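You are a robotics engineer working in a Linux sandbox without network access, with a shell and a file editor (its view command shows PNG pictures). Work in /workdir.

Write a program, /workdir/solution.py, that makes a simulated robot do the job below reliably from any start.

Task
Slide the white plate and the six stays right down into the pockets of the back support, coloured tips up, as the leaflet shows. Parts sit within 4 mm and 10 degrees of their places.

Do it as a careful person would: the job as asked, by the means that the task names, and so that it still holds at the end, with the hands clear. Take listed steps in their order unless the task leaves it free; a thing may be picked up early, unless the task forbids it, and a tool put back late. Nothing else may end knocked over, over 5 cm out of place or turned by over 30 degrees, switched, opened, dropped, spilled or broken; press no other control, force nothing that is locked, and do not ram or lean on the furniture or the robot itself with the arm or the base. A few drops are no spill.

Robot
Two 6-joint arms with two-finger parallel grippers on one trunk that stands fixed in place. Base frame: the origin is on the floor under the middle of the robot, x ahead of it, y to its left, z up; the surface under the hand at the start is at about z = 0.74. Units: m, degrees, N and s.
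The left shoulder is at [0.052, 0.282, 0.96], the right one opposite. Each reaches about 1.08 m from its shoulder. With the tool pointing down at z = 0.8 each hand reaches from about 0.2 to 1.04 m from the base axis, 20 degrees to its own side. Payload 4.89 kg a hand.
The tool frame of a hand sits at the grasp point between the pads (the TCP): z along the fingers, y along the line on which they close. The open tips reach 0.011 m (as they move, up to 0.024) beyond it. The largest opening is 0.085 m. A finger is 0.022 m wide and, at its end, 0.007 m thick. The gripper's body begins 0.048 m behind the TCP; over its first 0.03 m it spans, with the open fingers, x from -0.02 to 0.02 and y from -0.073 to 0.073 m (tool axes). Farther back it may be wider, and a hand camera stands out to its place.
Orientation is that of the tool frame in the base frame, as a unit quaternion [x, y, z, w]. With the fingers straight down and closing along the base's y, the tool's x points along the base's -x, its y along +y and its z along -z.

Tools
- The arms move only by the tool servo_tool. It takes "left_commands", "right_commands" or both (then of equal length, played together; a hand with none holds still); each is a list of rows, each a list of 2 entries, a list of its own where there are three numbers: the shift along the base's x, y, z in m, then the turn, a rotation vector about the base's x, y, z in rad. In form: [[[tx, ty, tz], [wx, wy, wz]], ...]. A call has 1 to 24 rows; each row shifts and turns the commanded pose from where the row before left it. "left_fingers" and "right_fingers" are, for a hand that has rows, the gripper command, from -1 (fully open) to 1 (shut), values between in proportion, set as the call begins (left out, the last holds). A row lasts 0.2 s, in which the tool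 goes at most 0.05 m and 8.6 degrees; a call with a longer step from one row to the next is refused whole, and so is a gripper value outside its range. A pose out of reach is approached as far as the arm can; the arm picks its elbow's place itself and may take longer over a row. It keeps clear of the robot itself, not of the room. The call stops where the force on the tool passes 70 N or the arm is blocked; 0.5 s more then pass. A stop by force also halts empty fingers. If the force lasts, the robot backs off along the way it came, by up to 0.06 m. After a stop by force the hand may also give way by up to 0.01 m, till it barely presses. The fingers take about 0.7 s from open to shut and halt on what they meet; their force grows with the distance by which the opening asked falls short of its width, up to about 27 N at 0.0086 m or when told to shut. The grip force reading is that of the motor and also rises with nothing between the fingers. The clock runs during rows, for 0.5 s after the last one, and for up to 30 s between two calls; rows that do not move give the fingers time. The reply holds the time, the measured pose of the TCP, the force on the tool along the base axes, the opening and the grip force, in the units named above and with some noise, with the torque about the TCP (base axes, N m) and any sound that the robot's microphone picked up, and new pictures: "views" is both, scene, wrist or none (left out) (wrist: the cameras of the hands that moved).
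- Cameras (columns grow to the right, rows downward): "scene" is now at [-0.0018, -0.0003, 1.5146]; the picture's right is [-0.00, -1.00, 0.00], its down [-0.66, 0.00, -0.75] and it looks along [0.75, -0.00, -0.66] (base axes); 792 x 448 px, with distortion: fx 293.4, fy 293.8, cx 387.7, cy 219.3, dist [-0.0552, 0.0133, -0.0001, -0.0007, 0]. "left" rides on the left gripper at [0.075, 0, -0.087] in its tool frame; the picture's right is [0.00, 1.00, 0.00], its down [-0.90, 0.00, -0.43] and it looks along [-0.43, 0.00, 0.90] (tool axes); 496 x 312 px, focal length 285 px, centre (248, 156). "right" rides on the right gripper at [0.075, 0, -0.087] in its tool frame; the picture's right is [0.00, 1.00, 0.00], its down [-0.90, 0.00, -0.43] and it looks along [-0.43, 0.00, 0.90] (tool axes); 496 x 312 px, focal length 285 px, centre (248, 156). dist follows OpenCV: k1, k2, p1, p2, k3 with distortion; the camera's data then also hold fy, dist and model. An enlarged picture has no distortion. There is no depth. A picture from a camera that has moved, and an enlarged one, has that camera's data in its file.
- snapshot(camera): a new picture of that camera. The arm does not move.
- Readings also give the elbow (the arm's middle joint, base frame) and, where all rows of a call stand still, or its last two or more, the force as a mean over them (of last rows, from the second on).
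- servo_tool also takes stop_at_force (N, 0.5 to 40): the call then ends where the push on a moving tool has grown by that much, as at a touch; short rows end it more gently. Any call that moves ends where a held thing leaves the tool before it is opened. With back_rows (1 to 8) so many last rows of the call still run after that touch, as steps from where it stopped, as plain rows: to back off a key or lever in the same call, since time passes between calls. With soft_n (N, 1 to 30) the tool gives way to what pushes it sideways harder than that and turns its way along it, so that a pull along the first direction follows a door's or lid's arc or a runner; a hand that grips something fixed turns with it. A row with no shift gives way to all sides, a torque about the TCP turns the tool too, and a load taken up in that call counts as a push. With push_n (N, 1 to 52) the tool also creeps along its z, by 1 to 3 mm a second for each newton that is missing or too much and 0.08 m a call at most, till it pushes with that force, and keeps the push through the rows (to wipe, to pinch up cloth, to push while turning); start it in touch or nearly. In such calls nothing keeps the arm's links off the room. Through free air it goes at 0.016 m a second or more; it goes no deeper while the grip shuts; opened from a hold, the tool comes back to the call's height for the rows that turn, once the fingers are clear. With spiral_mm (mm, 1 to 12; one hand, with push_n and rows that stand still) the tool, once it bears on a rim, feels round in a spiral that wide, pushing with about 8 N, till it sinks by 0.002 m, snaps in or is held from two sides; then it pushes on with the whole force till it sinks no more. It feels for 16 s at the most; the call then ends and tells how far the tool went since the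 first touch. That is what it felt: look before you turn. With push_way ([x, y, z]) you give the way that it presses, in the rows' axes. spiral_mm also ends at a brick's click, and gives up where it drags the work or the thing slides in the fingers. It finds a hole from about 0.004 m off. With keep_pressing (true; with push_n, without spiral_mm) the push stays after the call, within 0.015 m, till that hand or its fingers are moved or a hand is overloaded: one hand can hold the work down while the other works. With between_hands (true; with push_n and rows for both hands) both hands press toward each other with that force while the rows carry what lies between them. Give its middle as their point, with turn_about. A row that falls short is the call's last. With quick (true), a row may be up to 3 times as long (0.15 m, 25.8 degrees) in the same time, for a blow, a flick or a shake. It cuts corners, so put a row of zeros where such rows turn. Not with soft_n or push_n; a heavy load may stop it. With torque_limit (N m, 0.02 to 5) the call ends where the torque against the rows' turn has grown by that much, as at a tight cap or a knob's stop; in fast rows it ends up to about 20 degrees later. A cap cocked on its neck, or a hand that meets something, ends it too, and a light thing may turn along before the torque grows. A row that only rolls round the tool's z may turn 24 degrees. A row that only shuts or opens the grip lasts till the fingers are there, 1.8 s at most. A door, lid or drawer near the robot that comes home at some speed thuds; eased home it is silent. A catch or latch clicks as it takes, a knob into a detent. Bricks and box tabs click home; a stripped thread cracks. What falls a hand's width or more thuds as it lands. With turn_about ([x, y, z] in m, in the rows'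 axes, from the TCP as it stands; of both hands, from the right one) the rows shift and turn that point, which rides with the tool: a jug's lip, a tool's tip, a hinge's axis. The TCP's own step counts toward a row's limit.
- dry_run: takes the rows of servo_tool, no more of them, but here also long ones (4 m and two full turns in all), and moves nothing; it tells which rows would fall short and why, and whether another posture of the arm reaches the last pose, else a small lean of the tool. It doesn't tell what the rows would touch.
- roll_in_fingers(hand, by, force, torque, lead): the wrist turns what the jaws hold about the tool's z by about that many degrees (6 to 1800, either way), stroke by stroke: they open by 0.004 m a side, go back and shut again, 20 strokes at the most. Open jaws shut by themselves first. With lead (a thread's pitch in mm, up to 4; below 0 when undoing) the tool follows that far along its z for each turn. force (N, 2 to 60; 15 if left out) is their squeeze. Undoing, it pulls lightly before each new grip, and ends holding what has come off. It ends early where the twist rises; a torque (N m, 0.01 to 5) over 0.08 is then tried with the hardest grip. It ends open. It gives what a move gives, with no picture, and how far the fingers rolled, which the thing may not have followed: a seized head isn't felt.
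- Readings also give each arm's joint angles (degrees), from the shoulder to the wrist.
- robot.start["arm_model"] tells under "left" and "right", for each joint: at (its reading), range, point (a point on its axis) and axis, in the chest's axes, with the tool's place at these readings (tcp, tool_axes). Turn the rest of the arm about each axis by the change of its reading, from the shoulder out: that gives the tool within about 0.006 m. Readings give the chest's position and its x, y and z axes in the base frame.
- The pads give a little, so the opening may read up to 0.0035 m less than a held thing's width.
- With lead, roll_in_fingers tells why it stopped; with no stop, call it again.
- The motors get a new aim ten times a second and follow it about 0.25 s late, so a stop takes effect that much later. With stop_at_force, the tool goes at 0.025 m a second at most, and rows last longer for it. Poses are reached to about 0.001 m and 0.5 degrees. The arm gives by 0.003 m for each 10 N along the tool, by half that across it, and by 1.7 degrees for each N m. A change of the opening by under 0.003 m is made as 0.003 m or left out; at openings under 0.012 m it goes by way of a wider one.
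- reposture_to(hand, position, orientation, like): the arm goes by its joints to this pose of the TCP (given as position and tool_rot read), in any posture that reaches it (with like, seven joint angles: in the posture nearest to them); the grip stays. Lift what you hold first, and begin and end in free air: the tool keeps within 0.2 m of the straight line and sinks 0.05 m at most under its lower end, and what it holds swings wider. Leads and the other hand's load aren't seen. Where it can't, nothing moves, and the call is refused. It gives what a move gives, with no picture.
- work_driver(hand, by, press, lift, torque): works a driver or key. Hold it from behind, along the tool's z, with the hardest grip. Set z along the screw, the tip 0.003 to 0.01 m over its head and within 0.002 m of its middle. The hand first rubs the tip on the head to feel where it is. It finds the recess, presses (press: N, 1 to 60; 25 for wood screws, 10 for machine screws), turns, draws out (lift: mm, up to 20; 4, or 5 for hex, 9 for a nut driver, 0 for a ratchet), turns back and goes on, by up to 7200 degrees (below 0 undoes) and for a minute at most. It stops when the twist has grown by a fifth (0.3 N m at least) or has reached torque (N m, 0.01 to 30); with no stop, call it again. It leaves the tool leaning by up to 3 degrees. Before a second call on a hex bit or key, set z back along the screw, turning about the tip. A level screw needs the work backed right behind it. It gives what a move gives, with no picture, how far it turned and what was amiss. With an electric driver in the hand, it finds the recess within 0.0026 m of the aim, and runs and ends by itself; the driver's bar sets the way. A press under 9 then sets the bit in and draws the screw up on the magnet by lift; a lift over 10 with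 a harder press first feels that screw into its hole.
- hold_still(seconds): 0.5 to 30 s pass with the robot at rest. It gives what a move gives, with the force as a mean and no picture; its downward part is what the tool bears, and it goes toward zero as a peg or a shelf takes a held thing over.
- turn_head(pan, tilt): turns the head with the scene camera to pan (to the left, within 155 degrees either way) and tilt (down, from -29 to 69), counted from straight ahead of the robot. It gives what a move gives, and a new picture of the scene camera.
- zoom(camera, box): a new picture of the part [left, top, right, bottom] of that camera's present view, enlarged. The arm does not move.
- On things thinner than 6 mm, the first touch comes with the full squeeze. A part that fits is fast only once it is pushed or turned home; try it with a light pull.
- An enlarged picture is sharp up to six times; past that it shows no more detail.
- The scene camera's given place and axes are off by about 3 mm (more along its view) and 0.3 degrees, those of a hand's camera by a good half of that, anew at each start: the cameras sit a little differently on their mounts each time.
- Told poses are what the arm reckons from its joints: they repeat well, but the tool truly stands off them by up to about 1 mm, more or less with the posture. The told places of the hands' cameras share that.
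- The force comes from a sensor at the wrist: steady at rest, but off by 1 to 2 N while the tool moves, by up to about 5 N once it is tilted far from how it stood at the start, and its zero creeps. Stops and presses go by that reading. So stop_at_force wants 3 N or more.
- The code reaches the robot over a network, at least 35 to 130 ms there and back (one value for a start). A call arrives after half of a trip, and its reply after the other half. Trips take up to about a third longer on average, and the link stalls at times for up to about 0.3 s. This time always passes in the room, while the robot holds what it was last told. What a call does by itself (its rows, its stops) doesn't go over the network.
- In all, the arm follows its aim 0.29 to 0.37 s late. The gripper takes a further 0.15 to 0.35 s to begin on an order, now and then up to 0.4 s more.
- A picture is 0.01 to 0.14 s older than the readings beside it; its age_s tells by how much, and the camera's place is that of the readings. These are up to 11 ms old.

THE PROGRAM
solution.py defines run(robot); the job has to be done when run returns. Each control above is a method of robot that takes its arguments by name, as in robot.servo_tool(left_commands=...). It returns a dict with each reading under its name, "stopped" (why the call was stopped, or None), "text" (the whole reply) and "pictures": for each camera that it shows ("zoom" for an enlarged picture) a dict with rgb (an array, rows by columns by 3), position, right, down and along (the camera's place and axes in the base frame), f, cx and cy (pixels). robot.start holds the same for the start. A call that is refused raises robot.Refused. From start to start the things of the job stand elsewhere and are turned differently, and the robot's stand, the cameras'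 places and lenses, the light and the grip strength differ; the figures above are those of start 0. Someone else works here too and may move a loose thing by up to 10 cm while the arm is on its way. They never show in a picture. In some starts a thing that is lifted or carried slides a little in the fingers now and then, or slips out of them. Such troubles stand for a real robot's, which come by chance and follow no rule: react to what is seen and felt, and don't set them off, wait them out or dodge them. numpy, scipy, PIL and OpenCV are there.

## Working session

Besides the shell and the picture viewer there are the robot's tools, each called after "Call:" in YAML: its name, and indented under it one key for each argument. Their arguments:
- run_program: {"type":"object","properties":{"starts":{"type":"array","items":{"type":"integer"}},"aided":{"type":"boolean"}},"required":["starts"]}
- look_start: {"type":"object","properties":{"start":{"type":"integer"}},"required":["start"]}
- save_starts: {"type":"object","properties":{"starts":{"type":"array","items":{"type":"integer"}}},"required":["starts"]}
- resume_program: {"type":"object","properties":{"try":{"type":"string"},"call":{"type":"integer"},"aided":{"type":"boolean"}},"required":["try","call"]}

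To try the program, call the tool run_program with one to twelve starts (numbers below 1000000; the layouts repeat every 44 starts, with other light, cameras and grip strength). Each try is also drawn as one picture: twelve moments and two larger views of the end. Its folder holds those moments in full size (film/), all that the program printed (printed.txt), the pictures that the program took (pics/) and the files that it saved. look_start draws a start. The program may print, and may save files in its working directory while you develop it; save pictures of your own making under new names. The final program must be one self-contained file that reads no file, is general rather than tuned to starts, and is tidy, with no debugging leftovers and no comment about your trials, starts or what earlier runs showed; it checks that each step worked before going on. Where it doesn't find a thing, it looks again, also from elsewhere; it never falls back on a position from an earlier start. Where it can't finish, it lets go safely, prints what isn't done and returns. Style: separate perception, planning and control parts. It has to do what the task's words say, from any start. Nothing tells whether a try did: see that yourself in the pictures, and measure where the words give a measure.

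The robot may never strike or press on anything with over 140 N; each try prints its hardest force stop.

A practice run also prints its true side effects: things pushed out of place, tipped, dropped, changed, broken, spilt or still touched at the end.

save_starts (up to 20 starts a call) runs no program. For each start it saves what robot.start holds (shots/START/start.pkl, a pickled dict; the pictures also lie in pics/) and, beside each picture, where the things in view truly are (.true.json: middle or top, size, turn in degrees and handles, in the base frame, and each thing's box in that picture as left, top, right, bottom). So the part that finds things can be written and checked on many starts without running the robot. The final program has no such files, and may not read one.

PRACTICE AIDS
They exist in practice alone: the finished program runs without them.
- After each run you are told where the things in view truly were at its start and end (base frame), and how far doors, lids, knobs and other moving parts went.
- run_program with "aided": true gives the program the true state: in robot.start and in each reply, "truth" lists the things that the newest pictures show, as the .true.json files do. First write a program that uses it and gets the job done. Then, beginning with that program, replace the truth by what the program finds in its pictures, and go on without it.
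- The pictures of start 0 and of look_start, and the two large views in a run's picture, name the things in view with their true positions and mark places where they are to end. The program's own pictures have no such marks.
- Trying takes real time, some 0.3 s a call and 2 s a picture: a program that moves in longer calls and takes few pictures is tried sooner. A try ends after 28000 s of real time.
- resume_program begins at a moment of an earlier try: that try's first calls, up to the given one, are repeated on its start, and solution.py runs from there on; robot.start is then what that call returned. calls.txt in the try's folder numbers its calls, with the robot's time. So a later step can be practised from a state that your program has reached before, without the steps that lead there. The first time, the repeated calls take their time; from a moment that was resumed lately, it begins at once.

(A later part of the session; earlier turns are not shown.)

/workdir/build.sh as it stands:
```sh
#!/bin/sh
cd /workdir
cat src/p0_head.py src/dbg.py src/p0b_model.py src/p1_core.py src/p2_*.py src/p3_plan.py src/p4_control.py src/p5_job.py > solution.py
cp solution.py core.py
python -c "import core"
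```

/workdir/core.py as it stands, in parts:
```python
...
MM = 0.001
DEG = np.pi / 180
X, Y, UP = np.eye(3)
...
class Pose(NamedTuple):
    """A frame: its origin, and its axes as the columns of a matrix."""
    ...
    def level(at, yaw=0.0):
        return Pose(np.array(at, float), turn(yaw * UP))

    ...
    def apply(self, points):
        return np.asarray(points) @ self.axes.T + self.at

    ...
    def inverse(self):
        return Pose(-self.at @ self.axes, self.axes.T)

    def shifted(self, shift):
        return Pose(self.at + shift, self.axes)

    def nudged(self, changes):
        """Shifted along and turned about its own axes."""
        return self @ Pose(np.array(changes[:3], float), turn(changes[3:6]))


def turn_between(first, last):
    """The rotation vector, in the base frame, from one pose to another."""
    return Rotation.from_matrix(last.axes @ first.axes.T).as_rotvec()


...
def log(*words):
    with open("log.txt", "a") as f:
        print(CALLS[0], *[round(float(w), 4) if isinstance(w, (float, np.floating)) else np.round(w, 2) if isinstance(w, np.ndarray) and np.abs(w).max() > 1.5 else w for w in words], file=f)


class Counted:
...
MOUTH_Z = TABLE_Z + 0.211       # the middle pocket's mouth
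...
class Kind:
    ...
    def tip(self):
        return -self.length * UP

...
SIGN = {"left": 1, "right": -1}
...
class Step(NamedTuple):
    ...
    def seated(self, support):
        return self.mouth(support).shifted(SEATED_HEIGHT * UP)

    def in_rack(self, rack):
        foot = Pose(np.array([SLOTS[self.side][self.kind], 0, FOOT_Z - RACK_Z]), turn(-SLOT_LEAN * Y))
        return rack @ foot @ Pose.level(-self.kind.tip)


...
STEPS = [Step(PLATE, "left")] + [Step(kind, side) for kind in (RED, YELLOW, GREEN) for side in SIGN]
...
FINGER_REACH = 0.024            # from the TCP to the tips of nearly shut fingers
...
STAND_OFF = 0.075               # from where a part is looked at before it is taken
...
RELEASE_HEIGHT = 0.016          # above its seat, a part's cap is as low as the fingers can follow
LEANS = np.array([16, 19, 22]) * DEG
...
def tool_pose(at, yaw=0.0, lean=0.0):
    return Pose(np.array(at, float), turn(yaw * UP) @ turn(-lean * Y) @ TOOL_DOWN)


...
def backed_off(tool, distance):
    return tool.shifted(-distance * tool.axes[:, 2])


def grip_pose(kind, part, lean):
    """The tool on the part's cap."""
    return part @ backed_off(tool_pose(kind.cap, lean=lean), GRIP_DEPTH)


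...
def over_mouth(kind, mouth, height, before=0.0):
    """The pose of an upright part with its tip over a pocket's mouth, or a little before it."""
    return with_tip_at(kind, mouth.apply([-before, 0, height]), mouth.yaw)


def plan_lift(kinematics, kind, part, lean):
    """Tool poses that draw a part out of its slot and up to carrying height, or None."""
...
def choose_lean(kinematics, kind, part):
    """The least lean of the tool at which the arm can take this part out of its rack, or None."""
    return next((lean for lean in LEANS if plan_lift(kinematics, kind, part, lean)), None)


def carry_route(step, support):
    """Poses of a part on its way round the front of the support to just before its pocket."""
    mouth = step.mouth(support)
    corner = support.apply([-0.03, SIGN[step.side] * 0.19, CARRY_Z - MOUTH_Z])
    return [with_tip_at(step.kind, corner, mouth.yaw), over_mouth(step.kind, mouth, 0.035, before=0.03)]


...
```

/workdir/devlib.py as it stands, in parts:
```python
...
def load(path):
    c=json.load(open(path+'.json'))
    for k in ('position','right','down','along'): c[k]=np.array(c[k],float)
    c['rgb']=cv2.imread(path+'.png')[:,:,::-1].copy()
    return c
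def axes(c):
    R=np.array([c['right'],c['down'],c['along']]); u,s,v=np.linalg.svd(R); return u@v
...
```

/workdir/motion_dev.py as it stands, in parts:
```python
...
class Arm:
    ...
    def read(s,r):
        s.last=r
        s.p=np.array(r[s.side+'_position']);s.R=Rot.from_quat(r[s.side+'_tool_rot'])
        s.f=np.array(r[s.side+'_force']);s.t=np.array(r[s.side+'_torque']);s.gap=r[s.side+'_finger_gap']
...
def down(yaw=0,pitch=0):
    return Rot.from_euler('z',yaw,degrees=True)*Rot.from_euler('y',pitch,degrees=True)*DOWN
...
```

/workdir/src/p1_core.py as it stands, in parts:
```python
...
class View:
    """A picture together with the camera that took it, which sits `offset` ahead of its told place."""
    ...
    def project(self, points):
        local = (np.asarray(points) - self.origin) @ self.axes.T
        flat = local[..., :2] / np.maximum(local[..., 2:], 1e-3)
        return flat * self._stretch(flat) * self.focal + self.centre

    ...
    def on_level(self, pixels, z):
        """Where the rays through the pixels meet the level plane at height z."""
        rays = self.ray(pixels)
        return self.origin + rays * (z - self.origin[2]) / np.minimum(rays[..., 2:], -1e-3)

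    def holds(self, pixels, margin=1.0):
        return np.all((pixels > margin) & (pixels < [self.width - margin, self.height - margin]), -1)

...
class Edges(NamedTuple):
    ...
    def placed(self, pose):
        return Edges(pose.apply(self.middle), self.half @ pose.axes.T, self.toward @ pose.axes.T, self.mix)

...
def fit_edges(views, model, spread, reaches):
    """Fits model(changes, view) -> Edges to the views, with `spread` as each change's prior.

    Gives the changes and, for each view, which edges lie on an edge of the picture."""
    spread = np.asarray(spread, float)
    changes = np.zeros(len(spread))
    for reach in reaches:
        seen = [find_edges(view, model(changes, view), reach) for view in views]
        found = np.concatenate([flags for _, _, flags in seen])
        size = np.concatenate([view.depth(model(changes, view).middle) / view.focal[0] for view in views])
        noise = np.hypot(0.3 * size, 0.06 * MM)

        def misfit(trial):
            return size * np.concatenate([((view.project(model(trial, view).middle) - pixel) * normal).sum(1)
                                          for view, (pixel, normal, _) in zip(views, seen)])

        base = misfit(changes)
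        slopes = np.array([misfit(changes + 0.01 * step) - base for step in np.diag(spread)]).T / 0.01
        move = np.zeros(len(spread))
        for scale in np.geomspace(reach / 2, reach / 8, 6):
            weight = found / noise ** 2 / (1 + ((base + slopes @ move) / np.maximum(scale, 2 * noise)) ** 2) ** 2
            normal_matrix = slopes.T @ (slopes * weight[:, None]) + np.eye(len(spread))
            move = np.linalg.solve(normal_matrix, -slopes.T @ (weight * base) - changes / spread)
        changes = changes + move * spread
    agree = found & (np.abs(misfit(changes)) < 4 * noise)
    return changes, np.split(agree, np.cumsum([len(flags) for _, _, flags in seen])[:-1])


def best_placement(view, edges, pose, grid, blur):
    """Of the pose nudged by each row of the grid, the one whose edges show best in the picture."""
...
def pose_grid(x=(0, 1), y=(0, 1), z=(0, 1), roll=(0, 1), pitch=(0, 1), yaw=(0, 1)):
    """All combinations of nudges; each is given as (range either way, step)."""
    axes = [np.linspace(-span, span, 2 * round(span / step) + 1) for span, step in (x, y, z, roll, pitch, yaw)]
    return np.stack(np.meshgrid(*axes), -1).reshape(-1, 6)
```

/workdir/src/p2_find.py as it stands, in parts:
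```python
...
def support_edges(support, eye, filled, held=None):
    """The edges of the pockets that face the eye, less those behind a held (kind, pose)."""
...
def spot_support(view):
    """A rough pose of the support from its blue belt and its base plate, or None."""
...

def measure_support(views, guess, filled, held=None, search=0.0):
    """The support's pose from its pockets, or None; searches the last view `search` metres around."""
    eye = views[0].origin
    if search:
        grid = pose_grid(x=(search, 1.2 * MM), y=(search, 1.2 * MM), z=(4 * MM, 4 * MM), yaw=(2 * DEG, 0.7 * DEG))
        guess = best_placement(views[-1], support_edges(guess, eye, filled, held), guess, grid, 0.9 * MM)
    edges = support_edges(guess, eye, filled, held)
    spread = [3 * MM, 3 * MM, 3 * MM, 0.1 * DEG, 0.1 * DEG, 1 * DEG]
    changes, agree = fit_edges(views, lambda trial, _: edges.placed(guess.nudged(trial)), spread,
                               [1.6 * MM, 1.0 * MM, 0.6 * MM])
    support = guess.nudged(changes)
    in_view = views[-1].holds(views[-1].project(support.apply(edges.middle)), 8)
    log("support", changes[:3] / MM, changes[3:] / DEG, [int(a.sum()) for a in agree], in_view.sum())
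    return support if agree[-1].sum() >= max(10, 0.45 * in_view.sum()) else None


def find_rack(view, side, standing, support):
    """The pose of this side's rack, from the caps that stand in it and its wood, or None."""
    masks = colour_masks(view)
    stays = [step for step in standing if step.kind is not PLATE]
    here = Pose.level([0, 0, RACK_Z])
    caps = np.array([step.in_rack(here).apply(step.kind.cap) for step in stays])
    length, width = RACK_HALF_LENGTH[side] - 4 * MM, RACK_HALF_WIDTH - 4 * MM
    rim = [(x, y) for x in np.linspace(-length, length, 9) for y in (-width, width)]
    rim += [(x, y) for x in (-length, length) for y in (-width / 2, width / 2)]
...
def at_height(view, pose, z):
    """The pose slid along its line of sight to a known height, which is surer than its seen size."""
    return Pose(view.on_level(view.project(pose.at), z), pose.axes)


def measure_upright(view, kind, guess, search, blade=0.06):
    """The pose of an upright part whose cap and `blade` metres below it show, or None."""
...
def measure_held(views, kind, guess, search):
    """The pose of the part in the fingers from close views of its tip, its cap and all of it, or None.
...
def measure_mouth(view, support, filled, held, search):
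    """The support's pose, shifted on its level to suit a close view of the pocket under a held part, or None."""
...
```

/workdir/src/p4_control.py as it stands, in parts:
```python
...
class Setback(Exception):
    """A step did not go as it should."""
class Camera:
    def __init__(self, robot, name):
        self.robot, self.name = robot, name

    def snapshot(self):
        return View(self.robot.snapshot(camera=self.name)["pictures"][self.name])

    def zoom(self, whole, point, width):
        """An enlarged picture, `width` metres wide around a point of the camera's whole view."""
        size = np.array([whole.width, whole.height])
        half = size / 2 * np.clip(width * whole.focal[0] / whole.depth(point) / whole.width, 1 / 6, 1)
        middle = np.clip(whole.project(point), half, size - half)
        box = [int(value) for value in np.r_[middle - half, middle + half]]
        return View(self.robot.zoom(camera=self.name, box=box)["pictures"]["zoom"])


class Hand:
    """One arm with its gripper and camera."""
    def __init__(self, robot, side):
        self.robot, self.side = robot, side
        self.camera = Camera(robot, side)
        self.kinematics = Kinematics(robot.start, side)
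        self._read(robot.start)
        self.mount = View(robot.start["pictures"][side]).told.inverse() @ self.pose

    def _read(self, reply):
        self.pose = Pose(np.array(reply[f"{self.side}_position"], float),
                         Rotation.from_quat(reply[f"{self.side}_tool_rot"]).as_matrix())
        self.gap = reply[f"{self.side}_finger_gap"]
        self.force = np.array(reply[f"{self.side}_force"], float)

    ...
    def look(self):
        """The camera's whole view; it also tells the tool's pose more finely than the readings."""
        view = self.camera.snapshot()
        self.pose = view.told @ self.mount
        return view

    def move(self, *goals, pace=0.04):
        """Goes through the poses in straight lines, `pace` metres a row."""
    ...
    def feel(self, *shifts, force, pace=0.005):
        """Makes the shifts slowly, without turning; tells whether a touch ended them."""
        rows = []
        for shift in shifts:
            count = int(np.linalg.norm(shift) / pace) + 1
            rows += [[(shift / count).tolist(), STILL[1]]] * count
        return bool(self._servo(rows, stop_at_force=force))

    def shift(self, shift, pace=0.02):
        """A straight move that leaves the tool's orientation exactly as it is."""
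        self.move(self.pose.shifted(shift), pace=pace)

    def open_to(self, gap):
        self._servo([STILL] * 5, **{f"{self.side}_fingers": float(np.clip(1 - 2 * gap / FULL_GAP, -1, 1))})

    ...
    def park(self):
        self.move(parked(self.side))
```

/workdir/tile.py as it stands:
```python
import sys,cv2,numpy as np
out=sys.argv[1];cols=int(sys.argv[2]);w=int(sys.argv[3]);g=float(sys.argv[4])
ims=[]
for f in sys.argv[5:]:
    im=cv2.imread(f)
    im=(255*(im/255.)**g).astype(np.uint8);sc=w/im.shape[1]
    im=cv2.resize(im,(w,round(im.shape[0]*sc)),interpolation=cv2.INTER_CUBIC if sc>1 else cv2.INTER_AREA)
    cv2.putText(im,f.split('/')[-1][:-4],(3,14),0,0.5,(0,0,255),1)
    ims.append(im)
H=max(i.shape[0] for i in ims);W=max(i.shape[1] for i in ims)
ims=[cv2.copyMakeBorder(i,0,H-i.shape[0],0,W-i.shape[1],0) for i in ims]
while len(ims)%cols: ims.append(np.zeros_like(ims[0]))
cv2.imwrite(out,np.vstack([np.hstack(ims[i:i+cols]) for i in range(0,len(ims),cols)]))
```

```bash
cd /workdir && python - <<'EOF'
s=open('src/p1_core.py').read()
s=s.replace("(np.abs(misfit(changes)) < 4 * noise)","(np.abs(misfit(changes)) < np.maximum(4 * noise, 0.5 * MM))")
open('src/p1_core.py','w').write(s)
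s=open('src/p2_find.py').read()
old=s[s.index("def measure_support("):s.index("def find_rack(")]
new='''def measure_support(view, guess, filled, search):
    """The support's pose from its pockets, looked for `search` metres around the guess, or None."""
    edges = support_edges(guess, view.origin, filled)
    grid = pose_grid(x=(search, 1.2 * MM), y=(search, 1.2 * MM), z=(4 * MM, 4 * MM), yaw=(2.1 * DEG, 0.7 * DEG))
    guess = best_placement(view, edges, guess, grid, 0.9 * MM)
    spread = [3 * MM, 3 * MM, 3 * MM, 0.05 * DEG, 0.05 * DEG, 1 * DEG]
    changes, (agree,) = fit_edges([view], lambda trial, _: edges.placed(guess.nudged(trial)), spread,
                                  [1.6 * MM, 1.0 * MM, 0.6 * MM, 0.6 * MM])
    log("support", changes[:3] / MM, changes[3:] / DEG, agree.sum(), len(agree))
    return Pose.level(guess.nudged(changes).at, guess.nudged(changes).yaw) if agree.mean() > 0.65 else None


'''
s=s.replace(old,new)
open('src/p2_find.py','w').write(s)
s=open('src/p4_control.py').read()
s=s.replace('''        self.robot, self.name = robot, name

    def snapshot(self):
        return View(self.robot.snapshot(camera=self.name)["pictures"][self.name])''','''        self.robot, self.name = robot, name
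        self.offset = 0.0       # how far it sits ahead of its told place, along its view

    def snapshot(self):
        return View(self.robot.snapshot(camera=self.name)["pictures"][self.name], self.offset)''')
s=s.replace('''["pictures"]["zoom"])''','''["pictures"]["zoom"], self.offset)''')
s=s.replace('''        self._read(robot.start)
''','''        self.support = None     # the support's pose as this hand's camera sees it
        self.load = None        # the held part's pose in the tool frame
        self._read(robot.start)
''')
open('src/p4_control.py','w').write(s)
EOF
cat > src/p5_job.py <<'EOF'
# ======================================================================================
# The job
# ======================================================================================

class Job:
    def __init__(self, robot):
        self.robot = robot
        self.hands = {side: Hand(robot, side) for side in SIGN}
        self.head = Camera(robot, "scene")
        self.support = None
        self.done = []

    def overview(self):
        whole = self.head.snapshot()
        return self.head.zoom(whole, np.array([0.78, 0.04, 0.84]), 1.25)

    def find_support(self):
        rough = spot_support(self.overview())
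        close = self.head.zoom(self.head.snapshot(), rough.apply([0.04, 0, -0.1]), 0.5)
        found = measure_support(close, rough, self.done, 0.01)
        self.support = at_height(close, found, MOUTH_Z)

    def calibrate(self, hand):
        """Measures the support with the hand's camera, and the camera's offset by the support's known height."""
        for before in (0.0, 0.03, -0.02):
            hand.move(self.support @ tool_pose([-before, 0, 0.21], lean=LEANS[0]))
            view = hand.camera.zoom(hand.look(), self.support.apply([0.015, 0, 0]), 0.29)
            support = measure_support(view, self.support, self.done, 0.018)
            if support is not None:
                hand.camera.offset += (MOUTH_Z - support.at[2]) / view.axes[2, 2]
                hand.support = support.shifted(hand.camera.offset * view.axes[2])
                log("calibrated", hand.side, hand.camera.offset / MM, hand.support.at, hand.support.yaw / DEG, self.support.at)
                return
        raise Setback("support not seen")

    def sight_in_rack(self, hand, kind, guess, search):
        view = hand.camera.zoom(hand.look(), guess.apply([0, 0, -0.02]), 0.14)
        part = measure_upright(view, kind, guess, search)
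        if part is None:
            raise Setback(f"the {kind.name} is not where it was")
        return at_height(view, part, guess.at[2])

    def fetch(self, step, hand):
        kind = step.kind
        standing = [other for other in STEPS if other.side == step.side and other not in self.done]
        rack = find_rack(self.overview(), step.side, standing, self.support)
        if rack is None:
            raise Setback("no rack")
        part = step.in_rack(rack)
        lean = choose_lean(hand.kinematics, kind, part)
        hand.open_to(2 * kind.half_width + 0.026)
        ready = backed_off(grip_pose(kind, part, lean), STAND_OFF)
        hand.move(ready.shifted(max(0.02, 1.07 - ready.at[2]) * UP), ready)
        part = self.sight_in_rack(hand, kind, part, 0.018)
        hand.move(backed_off(grip_pose(kind, part, lean), 0.04))
        part = self.sight_in_rack(hand, kind, part, 0.005)
        if hand.feel(grip_pose(kind, part, lean).at - hand.pose.at, force=4):
            raise Setback("touched")
        part = self.sight_in_rack(hand, kind, part, 0.005)
        log("grip error", grip_pose(kind, part, lean).inverse().apply(hand.pose.at) / MM)
        hand.load = hand.pose.inverse() @ part
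        hand.open_to(0)
        if not hand.holds(kind):
            raise Setback("missed")
        free, high = plan_lift(hand.kinematics, kind, part, lean)
        hand.shift(free.at - grip_pose(kind, part, lean).at, pace=0.01)
        hand.move(high, pace=0.03)

    def sight_load(self, hand, kind, swing):
        """Measures the held part anew; gives the close view of its tip."""
        for search in (swing, 12 * DEG):
            whole = hand.look()
            if not hand.holds(kind):
                raise Setback(f"the {kind.name} slipped out")
            guess = hand.pose @ hand.load
            tip_view = hand.camera.zoom(whole, guess.apply(kind.tip), 0.085 if search < 5 * DEG else 0.15)
            cap_view = hand.camera.zoom(whole, guess.apply([0, 0, -0.025]), 0.09)
            part = measure_held([tip_view, cap_view, whole], kind, guess, search)
            if part is not None:
                slide = (guess.inverse() @ part).apply(kind.cap) - kind.cap
                if abs(slide[2]) > 1.2 * MM: log("SLID", slide / MM, turn_between(guess, part) / DEG)
                hand.load = hand.pose.inverse() @ part
                return tip_view
        raise Setback(f"the {kind.name} is not seen in the fingers")

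    def sight_tip(self, step, hand):
        """Measures the held part and its pocket in one picture; gives their poses and that picture."""
        view = self.sight_load(hand, step.kind, 1 * DEG)
        part = hand.pose @ hand.load
        support = measure_mouth(view, hand.support, self.done, (step.kind, part), 5 * MM)
        if support is None:
            raise Setback("the pocket is not seen")
        hand.support = support
        rel = step.mouth(support).inverse() @ part
        log("tip", rel.apply(step.kind.tip) / MM, Rotation.from_matrix(rel.axes).as_rotvec() / DEG)
        return part, step.mouth(support), view

    def enter(self, step, hand):
        """Brings the tip into the mouth of its pocket, correcting by sight at each stop."""
        kind, aim = step.kind, np.zeros(3)
        hand.move(over_mouth(kind, step.mouth(hand.support), 0.015) @ hand.load.inverse(), pace=0.01)
        for _ in range(14):
            part, mouth, _ = self.sight_tip(step, hand)
            way = mouth.apply(aim) - part.apply(kind.tip)
            if np.linalg.norm(turn_between(part, mouth)[:2]) > 0.8 * DEG or abs(turn_between(part, mouth)[2]) > 1.2 * DEG:
                hand.move(over_mouth(kind, mouth, 0.012) @ hand.load.inverse(), pace=0.005)
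            elif way[2] < -0.007:
                hand.shift(way + 0.0045 * UP, pace=0.005)
            elif way[2] > -0.003:
                hand.shift(way + 0.006 * UP, pace=0.005)
            elif not hand.feel(way + 0.002 * UP, np.zeros(3), -0.014 * UP, force=4, pace=0.002):
                return
            else:
                part, mouth, view = self.sight_tip(step, hand)
                touch = mouth.inverse().apply(view.on_level(view.project(part.apply(kind.tip)), mouth.at[2]))
                log("RIM", touch / MM)
                aim[0] -= 0.5 * MM * np.sign(touch[0])
                hand.shift(0.009 * UP, pace=0.005)
        raise Setback(f"the {kind.name} does not find its pocket")

    def slide_down(self, step, hand):
        """Follows the part down its pocket, giving way where it binds, and lets go."""
        give = np.zeros(3)
        for force in (6, 8, 10, 12):
            part = hand.pose @ hand.load
            depth = part.at[2] - step.seated(hand.support).at[2] - RELEASE_HEIGHT
            if depth < 0.002 or not hand.feel(give, -depth * part.axes[:, 2], force=force):
                break
            give = 0.2 * MM * hand.force * [1, 1, 0]
        else:
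            raise Setback(f"the {step.kind.name} jams in its pocket")
        log("down", hand.force)
        hand.open_to(2 * step.kind.half_width + 0.008)
        hand.load = None
        hand.shift(0.05 * UP)

    def press_home(self, step, hand):
        """Presses on the cap with shut fingers; the height of the touch tells that the part is right down."""
        touching = step.seated(hand.support) @ tool_pose(FINGER_REACH * UP)
        hand.open_to(0)
        hand.move(touching.shifted((RELEASE_HEIGHT + 0.008) * UP))
        for force in (5, 12, 20):
            touched = hand.feel((touching.at[2] - 0.005 - hand.pose.at[2]) * UP, force=force, pace=0.003)
            height = hand.pose.at[2] - touching.at[2]
            log("press", touched, height / MM, hand.force)
            if height < 1.5 * MM:
                break
        hand.shift(0.07 * UP)
        if not touched or abs(height) > 2 * MM:
            raise Setback(f"the {step} is not felt at its seat")

    def place(self, step):
        hand = self.hands[step.side]
        self.fetch(step, hand)
        hand.move(*[part @ hand.load.inverse() for part in carry_route(step, hand.support)], pace=0.03)
        self.sight_load(hand, step.kind, 3 * DEG)
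        self.enter(step, hand)
        self.slide_down(step, hand)
        self.press_home(step, hand)
        hand.park()
        self.done.append(step)


def run(robot):
    robot = Counted(robot)
    job = Job(robot)
    for hand in job.hands.values():
        hand.park()
    job.find_support()
    for hand in job.hands.values():
        job.calibrate(hand)
        hand.park()
    try:
        for step in STEPS:
            log("=====", str(step))
            job.place(step)
    except Setback as setback:
        print(step, setback)
        log("FAILED", setback)
        job.hands[step.side].look()
    job.overview()
EOF
./build.sh
cat > summ.py <<'EOF'
import sys,re,glob,numpy as np
def nums(l): return [float(x) for x in re.findall(r'-?\d+\.?\d*(?:e-?\d+)?',l)]
for f in sorted(glob.glob(f'runs/{sys.argv[1]}_*/log.txt'),key=lambda f:int(re.search(r'start(\d+)',f).group(1))):
    print(f.split('/')[1],end=': ');k=0
    for l in open(f):
        w=l.split();n=nums(l)
        if w[1]=='=====': print('|',w[2][0]+w[3][0],end=' ');k=0
        if w[1]=='tip':
            k+=1
            if k>2: print('+',end='')
        if w[1]=='SLID': print(f'slid{n[3]:.1f}@{k}',end=' ')
        if w[1]=='RIM': print(f'RIM{n[1]:.1f},{n[2]:.1f}',end=' ')
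        if w[1] in('FAILED','TEXT','NOTE'): print('<'+l.strip()[:150]+'>',end=' ')
        if w[1]=='stopped' and 'changed by as much' not in l: print('<'+l.strip()[:150]+'>',end=' ')
        if w[1]=='down' and np.linalg.norm(n[1:])>3: print(f'F{np.linalg.norm(n[1:]):.0f}',end=' ')
        if w[1]=='press' and abs(n[1])>1.2: print('P',n[1],end=' ')
        if w[1]=='support' and n[-2]<0.85*n[-1]: print(f'sup{n[-2]:.0f}/{n[-1]:.0f}',end=' ')
        if w[1]=='mouth' and n[-2]<0.8*n[-1]: print(f'mouth{n[-2]:.0f}/{n[-1]:.0f}',end=' ')
        if w[1]=='held' and min(n[-3:])<0.7: print(f'held{n[-3:]}',end=' ')
        if w[1]=='upright' and (n[-1]<0.75 or w[-1]!='True'): print(f'up{n[-1]}{w[-1]}',end=' ')
    print()
EOF
```

```text
(no output)
```

Call:
run_program:
  starts: [7,8,11,13,14,15,16,17,18,19,46,47]

```text
start 7: the program ran to its end; ended at 366 s after 271 calls; force stops 0; side effects: none; picture: runs/015_start7/film.png
truly, at the start (base frame, m): lumbar plate middle [0.73, 0.356, 0.849], turned -99.0 degrees; red tipped stay middle [0.628, 0.372, 0.842], turned -99.0 degrees; red tipped stay middle [0.748, -0.196, 0.842], turned -84.0 degrees; yellow tipped stay middle [0.577, 0.379, 0.829], turned -99.0 degrees; yellow tipped stay middle [0.697, -0.201, 0.829], turned -84.0 degrees; green tipped stay middle [0.645, -0.207, 0.815], turned -84.0 degrees; green tipped stay middle [0.68, 0.363, 0.815], turned -99.0 degrees
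truly, at the end (base frame, m): lumbar plate middle [0.66, 0.1, 0.871], turned -90.0 degrees; red tipped stay middle [0.668, 0.153, 0.868], turned -105.0 degrees; red tipped stay middle [0.667, 0.047, 0.868], turned -74.0 degrees; yellow tipped stay middle [0.682, 0.19, 0.865], turned -118.0 degrees; yellow tipped stay middle [0.682, 0.01, 0.865], turned -62.0 degrees; green tipped stay middle [0.706, -0.022, 0.863], turned -44.0 degrees; green tipped stay middle [0.706, 0.222, 0.863], turned -136.0 degrees

start 8: the program ran to its end; ended at 363 s after 272 calls; force stops 0; side effects: none; picture: runs/015_start8/film.png
truly, at the start (base frame, m): lumbar plate middle [0.907, 0.324, 0.849], turned -85.0 degrees; red tipped stay middle [0.804, 0.316, 0.842], turned -85.0 degrees; red tipped stay middle [0.83, -0.254, 0.842], turned -78.0 degrees; yellow tipped stay middle [0.752, 0.311, 0.829], turned -85.0 degrees; yellow tipped stay middle [0.779, -0.265, 0.829], turned -78.0 degrees; green tipped stay middle [0.729, -0.276, 0.815], turned -78.0 degrees; green tipped stay middle [0.856, 0.32, 0.815], turned -85.0 degrees; short stay holder middle [0.781, -0.264, 0.762], turned -78.0 degrees
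truly, at the end (base frame, m): lumbar plate middle [0.66, 0.05, 0.871], turned -90.0 degrees; red tipped stay middle [0.668, 0.102, 0.868], turned -105.0 degrees; red tipped stay middle [0.666, -0.003, 0.868], turned -75.0 degrees; yellow tipped stay middle [0.682, 0.139, 0.865], turned -118.0 degrees; yellow tipped stay middle [0.682, -0.04, 0.865], turned -62.0 degrees; green tipped stay middle [0.706, -0.073, 0.863], turned -45.0 degrees; green tipped stay middle [0.707, 0.172, 0.862], turned -135.0 degrees

start 11: the program ran to its end; ended at 357 s after 272 calls; force stops 0; side effects: none; picture: runs/015_start11/film.png
truly, at the start (base frame, m): lumbar plate middle [0.855, 0.248, 0.849], turned -101.0 degrees; red tipped stay middle [0.753, 0.267, 0.842], turned -101.0 degrees; red tipped stay middle [0.86, -0.308, 0.842], turned -93.0 degrees; yellow tipped stay middle [0.703, 0.277, 0.829], turned -101.0 degrees; yellow tipped stay middle [0.808, -0.305, 0.829], turned -93.0 degrees; green tipped stay middle [0.757, -0.303, 0.815], turned -93.0 degrees; green tipped stay middle [0.805, 0.258, 0.815], turned -101.0 degrees; long stay holder middle [0.781, 0.262, 0.762], turned -101.0 degrees
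truly, at the end (base frame, m): lumbar plate middle [0.66, -0.05, 0.871], turned -90.0 degrees; red tipped stay middle [0.668, 0.003, 0.868], turned -105.0 degrees; red tipped stay middle [0.668, -0.104, 0.868], turned -75.0 degrees; yellow tipped stay middle [0.682, 0.039, 0.865], turned -118.0 degrees; yellow tipped stay middle [0.681, -0.139, 0.865], turned -65.0 degrees; green tipped stay middle [0.706, -0.172, 0.862], turned -48.0 degrees; green tipped stay middle [0.706, 0.072, 0.863], turned -136.0 degrees

start 13: the program ran to its end; ended at 42 s after 33 calls; force stops 0; side effects: none; picture: runs/015_start13/film.png
truly, at the start (base frame, m): lumbar plate middle [0.795, 0.349, 0.849], turned -78.0 degrees; red tipped stay middle [0.694, 0.327, 0.842], turned -78.0 degrees; red tipped stay middle [0.801, -0.14, 0.842], turned -83.0 degrees; yellow tipped stay middle [0.643, 0.316, 0.829], turned -78.0 degrees; yellow tipped stay middle [0.75, -0.146, 0.829], turned -83.0 degrees; green tipped stay middle [0.699, -0.152, 0.815], turned -83.0 degrees; green tipped stay middle [0.745, 0.338, 0.815], turned -78.0 degrees; long stay holder middle [0.722, 0.333, 0.762], turned -78.0 degrees; short stay holder middle [0.752, -0.146, 0.762], turned -83.0 degrees
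truly, at the end (base frame, m): lumbar plate middle [0.699, 0.256, 0.755], turned -80.0 degrees; red tipped stay middle [0.694, 0.327, 0.842], turned -78.0 degrees; red tipped stay middle [0.801, -0.14, 0.842], turned -83.0 degrees; yellow tipped stay middle [0.643, 0.316, 0.829], turned -78.0 degrees; yellow tipped stay middle [0.75, -0.146, 0.829], turned -83.0 degrees; green tipped stay middle [0.699, -0.152, 0.815], turned -83.0 degrees; green tipped stay middle [0.745, 0.339, 0.815], turned -78.0 degrees
white plate the left arm stopped: stopped in row 12 (left hand): the held thing left the tool; the commanded pose is now the measured one

start 14: the program ran to its end; ended at 364 s after 272 calls; force stops 0; side effects: none; picture: runs/015_start14/film.png
truly, at the start (base frame, m): lumbar plate middle [0.856, 0.31, 0.849], turned -106.0 degrees; red tipped stay middle [0.757, 0.338, 0.842], turned -106.0 degrees; red tipped stay middle [0.771, -0.234, 0.842], turned -81.0 degrees; yellow tipped stay middle [0.707, 0.352, 0.829], turned -106.0 degrees; yellow tipped stay middle [0.72, -0.242, 0.829], turned -81.0 degrees; green tipped stay middle [0.67, -0.251, 0.815], turned -81.0 degrees; green tipped stay middle [0.807, 0.323, 0.815], turned -106.0 degrees
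truly, at the end (base frame, m): lumbar plate middle [0.66, 0.051, 0.871], turned -90.0 degrees; red tipped stay middle [0.667, 0.103, 0.868], turned -105.0 degrees; red tipped stay middle [0.667, -0.004, 0.868], turned -75.0 degrees; yellow tipped stay middle [0.682, 0.14, 0.865], turned -118.0 degrees; yellow tipped stay middle [0.682, -0.04, 0.865], turned -62.0 degrees; green tipped stay middle [0.706, -0.073, 0.863], turned -44.0 degrees; green tipped stay middle [0.706, 0.172, 0.863], turned -135.0 degrees

start 15: the program ran to its end; ended at 372 s after 271 calls; force stops 0; side effects: none; picture: runs/015_start15/film.png
truly, at the start (base frame, m): lumbar plate middle [0.863, 0.454, 0.849], turned -76.0 degrees; red tipped stay middle [0.763, 0.43, 0.842], turned -76.0 degrees; red tipped stay middle [0.819, -0.122, 0.842], turned -88.0 degrees; yellow tipped stay middle [0.712, 0.417, 0.829], turned -76.0 degrees; yellow tipped stay middle [0.767, -0.124, 0.829], turned -88.0 degrees; green tipped stay middle [0.715, -0.125, 0.815], turned -88.0 degrees; green tipped stay middle [0.814, 0.442, 0.815], turned -76.0 degrees
truly, at the end (base frame, m): lumbar plate middle [0.66, 0.15, 0.871], turned -90.0 degrees; red tipped stay middle [0.667, 0.203, 0.868], turned -103.0 degrees; red tipped stay middle [0.668, 0.097, 0.868], turned -75.0 degrees; yellow tipped stay middle [0.681, 0.24, 0.865], turned -119.0 degrees; yellow tipped stay middle [0.682, 0.061, 0.865], turned -62.0 degrees; green tipped stay middle [0.706, 0.028, 0.862], turned -44.0 degrees; green tipped stay middle [0.706, 0.272, 0.862], turned -136.0 degrees

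start 16: the program ran to its end; ended at 352 s after 271 calls; force stops 0; side effects: none; picture: runs/015_start16/film.png
truly, at the start (base frame, m): lumbar plate middle [0.961, 0.271, 0.849], turned -101.0 degrees; red tipped stay middle [0.859, 0.29, 0.842], turned -101.0 degrees; red tipped stay middle [0.752, -0.221, 0.842], turned -101.0 degrees; yellow tipped stay middle [0.809, 0.3, 0.829], turned -101.0 degrees; yellow tipped stay middle [0.701, -0.211, 0.829], turned -101.0 degrees; green tipped stay middle [0.65, -0.201, 0.815], turned -101.0 degrees; green tipped stay middle [0.911, 0.28, 0.815], turned -101.0 degrees; short stay holder middle [0.703, -0.211, 0.762], turned -101.0 degrees
truly, at the end (base frame, m): lumbar plate middle [0.659, 0.05, 0.871], turned -90.0 degrees; red tipped stay middle [0.667, 0.102, 0.868], turned -105.0 degrees; red tipped stay middle [0.667, -0.004, 0.868], turned -75.0 degrees; yellow tipped stay middle [0.682, 0.139, 0.865], turned -118.0 degrees; yellow tipped stay middle [0.681, -0.04, 0.865], turned -62.0 degrees; green tipped stay middle [0.706, -0.072, 0.863], turned -45.0 degrees; green tipped stay middle [0.706, 0.172, 0.863], turned -135.0 degrees

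start 17: the program ran to its end; ended at 82 s after 68 calls; force stops 0; side effects: none; picture: runs/015_start17/film.png
truly, at the start (base frame, m): lumbar plate middle [0.737, 0.281, 0.849], turned -87.0 degrees; red tipped stay middle [0.634, 0.275, 0.842], turned -87.0 degrees; red tipped stay middle [0.837, -0.202, 0.842], turned -102.0 degrees; yellow tipped stay middle [0.582, 0.272, 0.829], turned -87.0 degrees; yellow tipped stay middle [0.787, -0.191, 0.829], turned -102.0 degrees; green tipped stay middle [0.736, -0.18, 0.815], turned -102.0 degrees; green tipped stay middle [0.686, 0.278, 0.815], turned -87.0 degrees; long stay holder middle [0.662, 0.277, 0.762], turned -87.0 degrees
truly, at the end (base frame, m): lumbar plate middle [0.66, 0.05, 0.871], turned -90.0 degrees; red tipped stay middle [0.639, 0.276, 0.842], turned -87.0 degrees; red tipped stay middle [0.837, -0.202, 0.842], turned -102.0 degrees; yellow tipped stay middle [0.582, 0.272, 0.829], turned -87.0 degrees; yellow tipped stay middle [0.787, -0.191, 0.829], turned -102.0 degrees; green tipped stay middle [0.736, -0.18, 0.815], turned -102.0 degrees; green tipped stay middle [0.686, 0.278, 0.815], turned -87.0 degrees; long stay holder middle [0.662, 0.277, 0.762], turned -87.0 degrees
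left red stay the left arm stopped: stopped in row 6 (left hand): the held thing left the tool; the commanded pose is now the measured one

start 18: the program ran to its end; ended at 384 s after 271 calls; force stops 0; side effects: none; picture: runs/015_start18/film.png
truly, at the start (base frame, m): lumbar plate middle [0.988, 0.317, 0.849], turned -107.0 degrees; red tipped stay middle [0.889, 0.347, 0.842], turned -107.0 degrees; red tipped stay middle [0.881, -0.183, 0.842], turned -97.0 degrees; yellow tipped stay middle [0.84, 0.362, 0.829], turned -107.0 degrees; yellow tipped stay middle [0.83, -0.178, 0.829], turned -97.0 degrees; green tipped stay middle [0.778, -0.172, 0.815], turned -97.0 degrees; green tipped stay middle [0.94, 0.332, 0.815], turned -107.0 degrees
truly, at the end (base frame, m): lumbar plate middle [0.709, 0.099, 0.871], turned -90.0 degrees; red tipped stay middle [0.717, 0.153, 0.868], turned -105.0 degrees; red tipped stay middle [0.717, 0.047, 0.868], turned -72.0 degrees; yellow tipped stay middle [0.732, 0.189, 0.865], turned -118.0 degrees; yellow tipped stay middle [0.732, 0.01, 0.865], turned -61.0 degrees; green tipped stay middle [0.757, -0.023, 0.863], turned -44.0 degrees; green tipped stay middle [0.756, 0.222, 0.863], turned -134.0 degrees

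start 19: the program ran to its end; ended at 41 s after 39 calls; force stops 0; side effects: ls stay0 is still touched; picture: runs/015_start19/film.png
truly, at the start (base frame, m): lumbar plate middle [0.873, 0.362, 0.849], turned -79.0 degrees; red tipped stay middle [0.772, 0.343, 0.842], turned -79.0 degrees; red tipped stay middle [0.705, -0.23, 0.842], turned -128.0 degrees; yellow tipped stay middle [0.721, 0.333, 0.829], turned -79.0 degrees; yellow tipped stay middle [0.665, -0.199, 0.829], turned -128.0 degrees; green tipped stay middle [0.624, -0.167, 0.815], turned -128.0 degrees; green tipped stay middle [0.823, 0.352, 0.815], turned -79.0 degrees
truly, at the end (base frame, m): lumbar plate middle [0.629, 0.049, 1.088], turned -92.0 degrees; red tipped stay middle [0.771, 0.343, 0.842], turned -79.0 degrees; red tipped stay middle [0.705, -0.23, 0.842], turned -128.0 degrees; yellow tipped stay middle [0.721, 0.333, 0.829], turned -79.0 degrees; yellow tipped stay middle [0.665, -0.199, 0.829], turned -128.0 degrees; green tipped stay middle [0.624, -0.167, 0.815], turned -128.0 degrees; green tipped stay middle [0.823, 0.352, 0.815], turned -79.0 degrees
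white plate the white plate is not seen in the fingers

start 46: the program ran to its end; ended at 362 s after 273 calls; force stops 0; side effects: none; picture: runs/015_start46/film.png
truly, at the start (base frame, m): lumbar plate middle [0.789, 0.244, 0.849], turned -87.0 degrees; red tipped stay middle [0.685, 0.239, 0.842], turned -87.0 degrees; red tipped stay middle [0.726, -0.357, 0.842], turned -115.0 degrees; yellow tipped stay middle [0.634, 0.236, 0.829], turned -87.0 degrees; yellow tipped stay middle [0.679, -0.336, 0.829], turned -115.0 degrees; green tipped stay middle [0.632, -0.314, 0.815], turned -115.0 degrees; green tipped stay middle [0.738, 0.241, 0.815], turned -87.0 degrees; long stay holder middle [0.714, 0.24, 0.762], turned -87.0 degrees; short stay holder middle [0.681, -0.336, 0.762], turned -115.0 degrees
truly, at the end (base frame, m): lumbar plate middle [0.66, -0.05, 0.871], turned -90.0 degrees; red tipped stay middle [0.668, 0.003, 0.868], turned -105.0 degrees; red tipped stay middle [0.667, -0.103, 0.868], turned -75.0 degrees; yellow tipped stay middle [0.682, 0.039, 0.865], turned -118.0 degrees; yellow tipped stay middle [0.682, -0.14, 0.865], turned -62.0 degrees; green tipped stay middle [0.706, -0.174, 0.863], turned -44.0 degrees; green tipped stay middle [0.707, 0.072, 0.862], turned -136.0 degrees

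start 47: the program ran to its end; ended at 88 s after 70 calls; force stops 0; side effects: none; picture: runs/015_start47/film.png
truly, at the start (base frame, m): lumbar plate middle [0.82, 0.385, 0.849], turned -98.0 degrees; red tipped stay middle [0.717, 0.4, 0.842], turned -98.0 degrees; red tipped stay middle [0.809, -0.138, 0.842], turned -106.0 degrees; yellow tipped stay middle [0.666, 0.407, 0.829], turned -98.0 degrees; yellow tipped stay middle [0.759, -0.124, 0.829], turned -106.0 degrees; green tipped stay middle [0.71, -0.109, 0.815], turned -106.0 degrees; green tipped stay middle [0.77, 0.392, 0.815], turned -98.0 degrees; short stay holder middle [0.761, -0.125, 0.762], turned -106.0 degrees; long stay holder middle [0.746, 0.396, 0.762], turned -98.0 degrees
truly, at the end (base frame, m): lumbar plate middle [0.66, 0.15, 0.871], turned -90.0 degrees; red tipped stay middle [0.519, 0.239, 0.749], turned 81.0 degrees; red tipped stay middle [0.809, -0.138, 0.842], turned -106.0 degrees; yellow tipped stay middle [0.666, 0.407, 0.829], turned -98.0 degrees; yellow tipped stay middle [0.759, -0.124, 0.829], turned -106.0 degrees; green tipped stay middle [0.71, -0.109, 0.815], turned -106.0 degrees; green tipped stay middle [0.77, 0.392, 0.815], turned -98.0 degrees
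left red stay the left arm stopped: stopped in row 10 (left hand): the held thing left the tool; the commanded pose is now the measured one
```

```bash
cd /workdir && python summ.py 015
```

```text
015_start7: | wp slid-9.4@0 | lr | rr | ly | ry F6 | lg | rg slid-1.2@0 
015_start8: | wp | lr | rr | ly F4 P -1.213 | ry | lg P -1.2413 | rg held[1.0, 0.5, 1.0] held[1.0, 0.5, 1.0] 
015_start11: | wp slid-5.2@0 | lr | rr F6 | ly slid-2.4@0 F5 | ry slid-4.7@0 F4 | lg slid-1.3@0 | rg 
015_start13: | wp <30 TEXT heard: thud> <30 stopped stopped in row 12 (left hand): the held thing left the tool; the commanded pose is now the measured one [0.625 0.133 1.188] [-0.3  2.   0. > <30 FAILED the left arm stopped: stopped in row 12 (left hand): the held thing left the tool; the commanded pose is now the measured one> 
015_start14: | wp slid1.5@0 | lr | rr F4 | ly | ry | lg | rg 
015_start15: | wp | lr | rr | ly | ry | lg | rg 
015_start16: | wp | lr | rr | ly | ry | lg F4 | rg 
015_start17: | wp | lr <65 stopped stopped in row 6 (left hand): the held thing left the tool; the commanded pose is now the measured one [0.627 0.276 0.984] [ 0.8 -0.2 -0.4]> <65 FAILED the left arm stopped: stopped in row 6 (left hand): the held thing left the tool; the commanded pose is now the measured one> 
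015_start18: | wp | lr | rr | ly | ry P -1.2746 | lg | rg P -1.479 
015_start19: | wp held[1.0, 0.0, 0.958] held[1.0, 0.0, 1.0] <36 FAILED the white plate is not seen in the fingers> 
015_start46: | wp F7 | lr | rr | ly | ry F4 | lg P -1.2078 | rg 
015_start47: | wp F4 | lr <67 TEXT heard: thud, thud> <67 stopped stopped in row 10 (left hand): the held thing left the tool; the commanded pose is now the measured one [0.636 0.21  1.162] [ 0.1 -0.6  0.4> <67 FAILED the left arm stopped: stopped in row 10 (left hand): the held thing left the tool; the commanded pose is now the measured one> 
```

```bash
cd /workdir && l(){ ls runs/015_start$1/pics/*.png | tail -$2 | head -$3; }; python tile.py v/a.png 2 900 0.85 $(l 13 1 1) $(l 13 3 1) $(l 47 1 1) $(l 47 3 1) $(l 19 4 1) $(l 19 7 1); grep -A3 -B8 "left the tool" runs/015_start13/log.txt | head -12 | cut -c1-200
```

```text
13 calibrated right -1.6797 [0.659 0.098 0.951] 0.1149 [0.655 0.1   0.951]
14 ===== white plate
16 rack left 1.4141 (array([0.719, 0.333, 0.785]), np.float64(12.0))
20 upright [0.791 0.35  0.95 ] [-0.12 -1.9  12.63] 1.0 True
23 upright [0.791 0.35  0.95 ] [-0.13 -1.92 12.53] 1.0 True
26 upright [0.79 0.35 0.95] [-0.09 -1.95 11.42] 1.0 True
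26 grip error [ 0.318 -0.542  0.513]
30 TEXT heard: thud
30 stopped stopped in row 12 (left hand): the held thing left the tool; the commanded pose is now the measured one [0.625 0.133 1.188] [-0.3  2.   0. ] 0.0
30 FAILED the left arm stopped: stopped in row 12 (left hand): the held thing left the tool; the commanded pose is now the measured one
```

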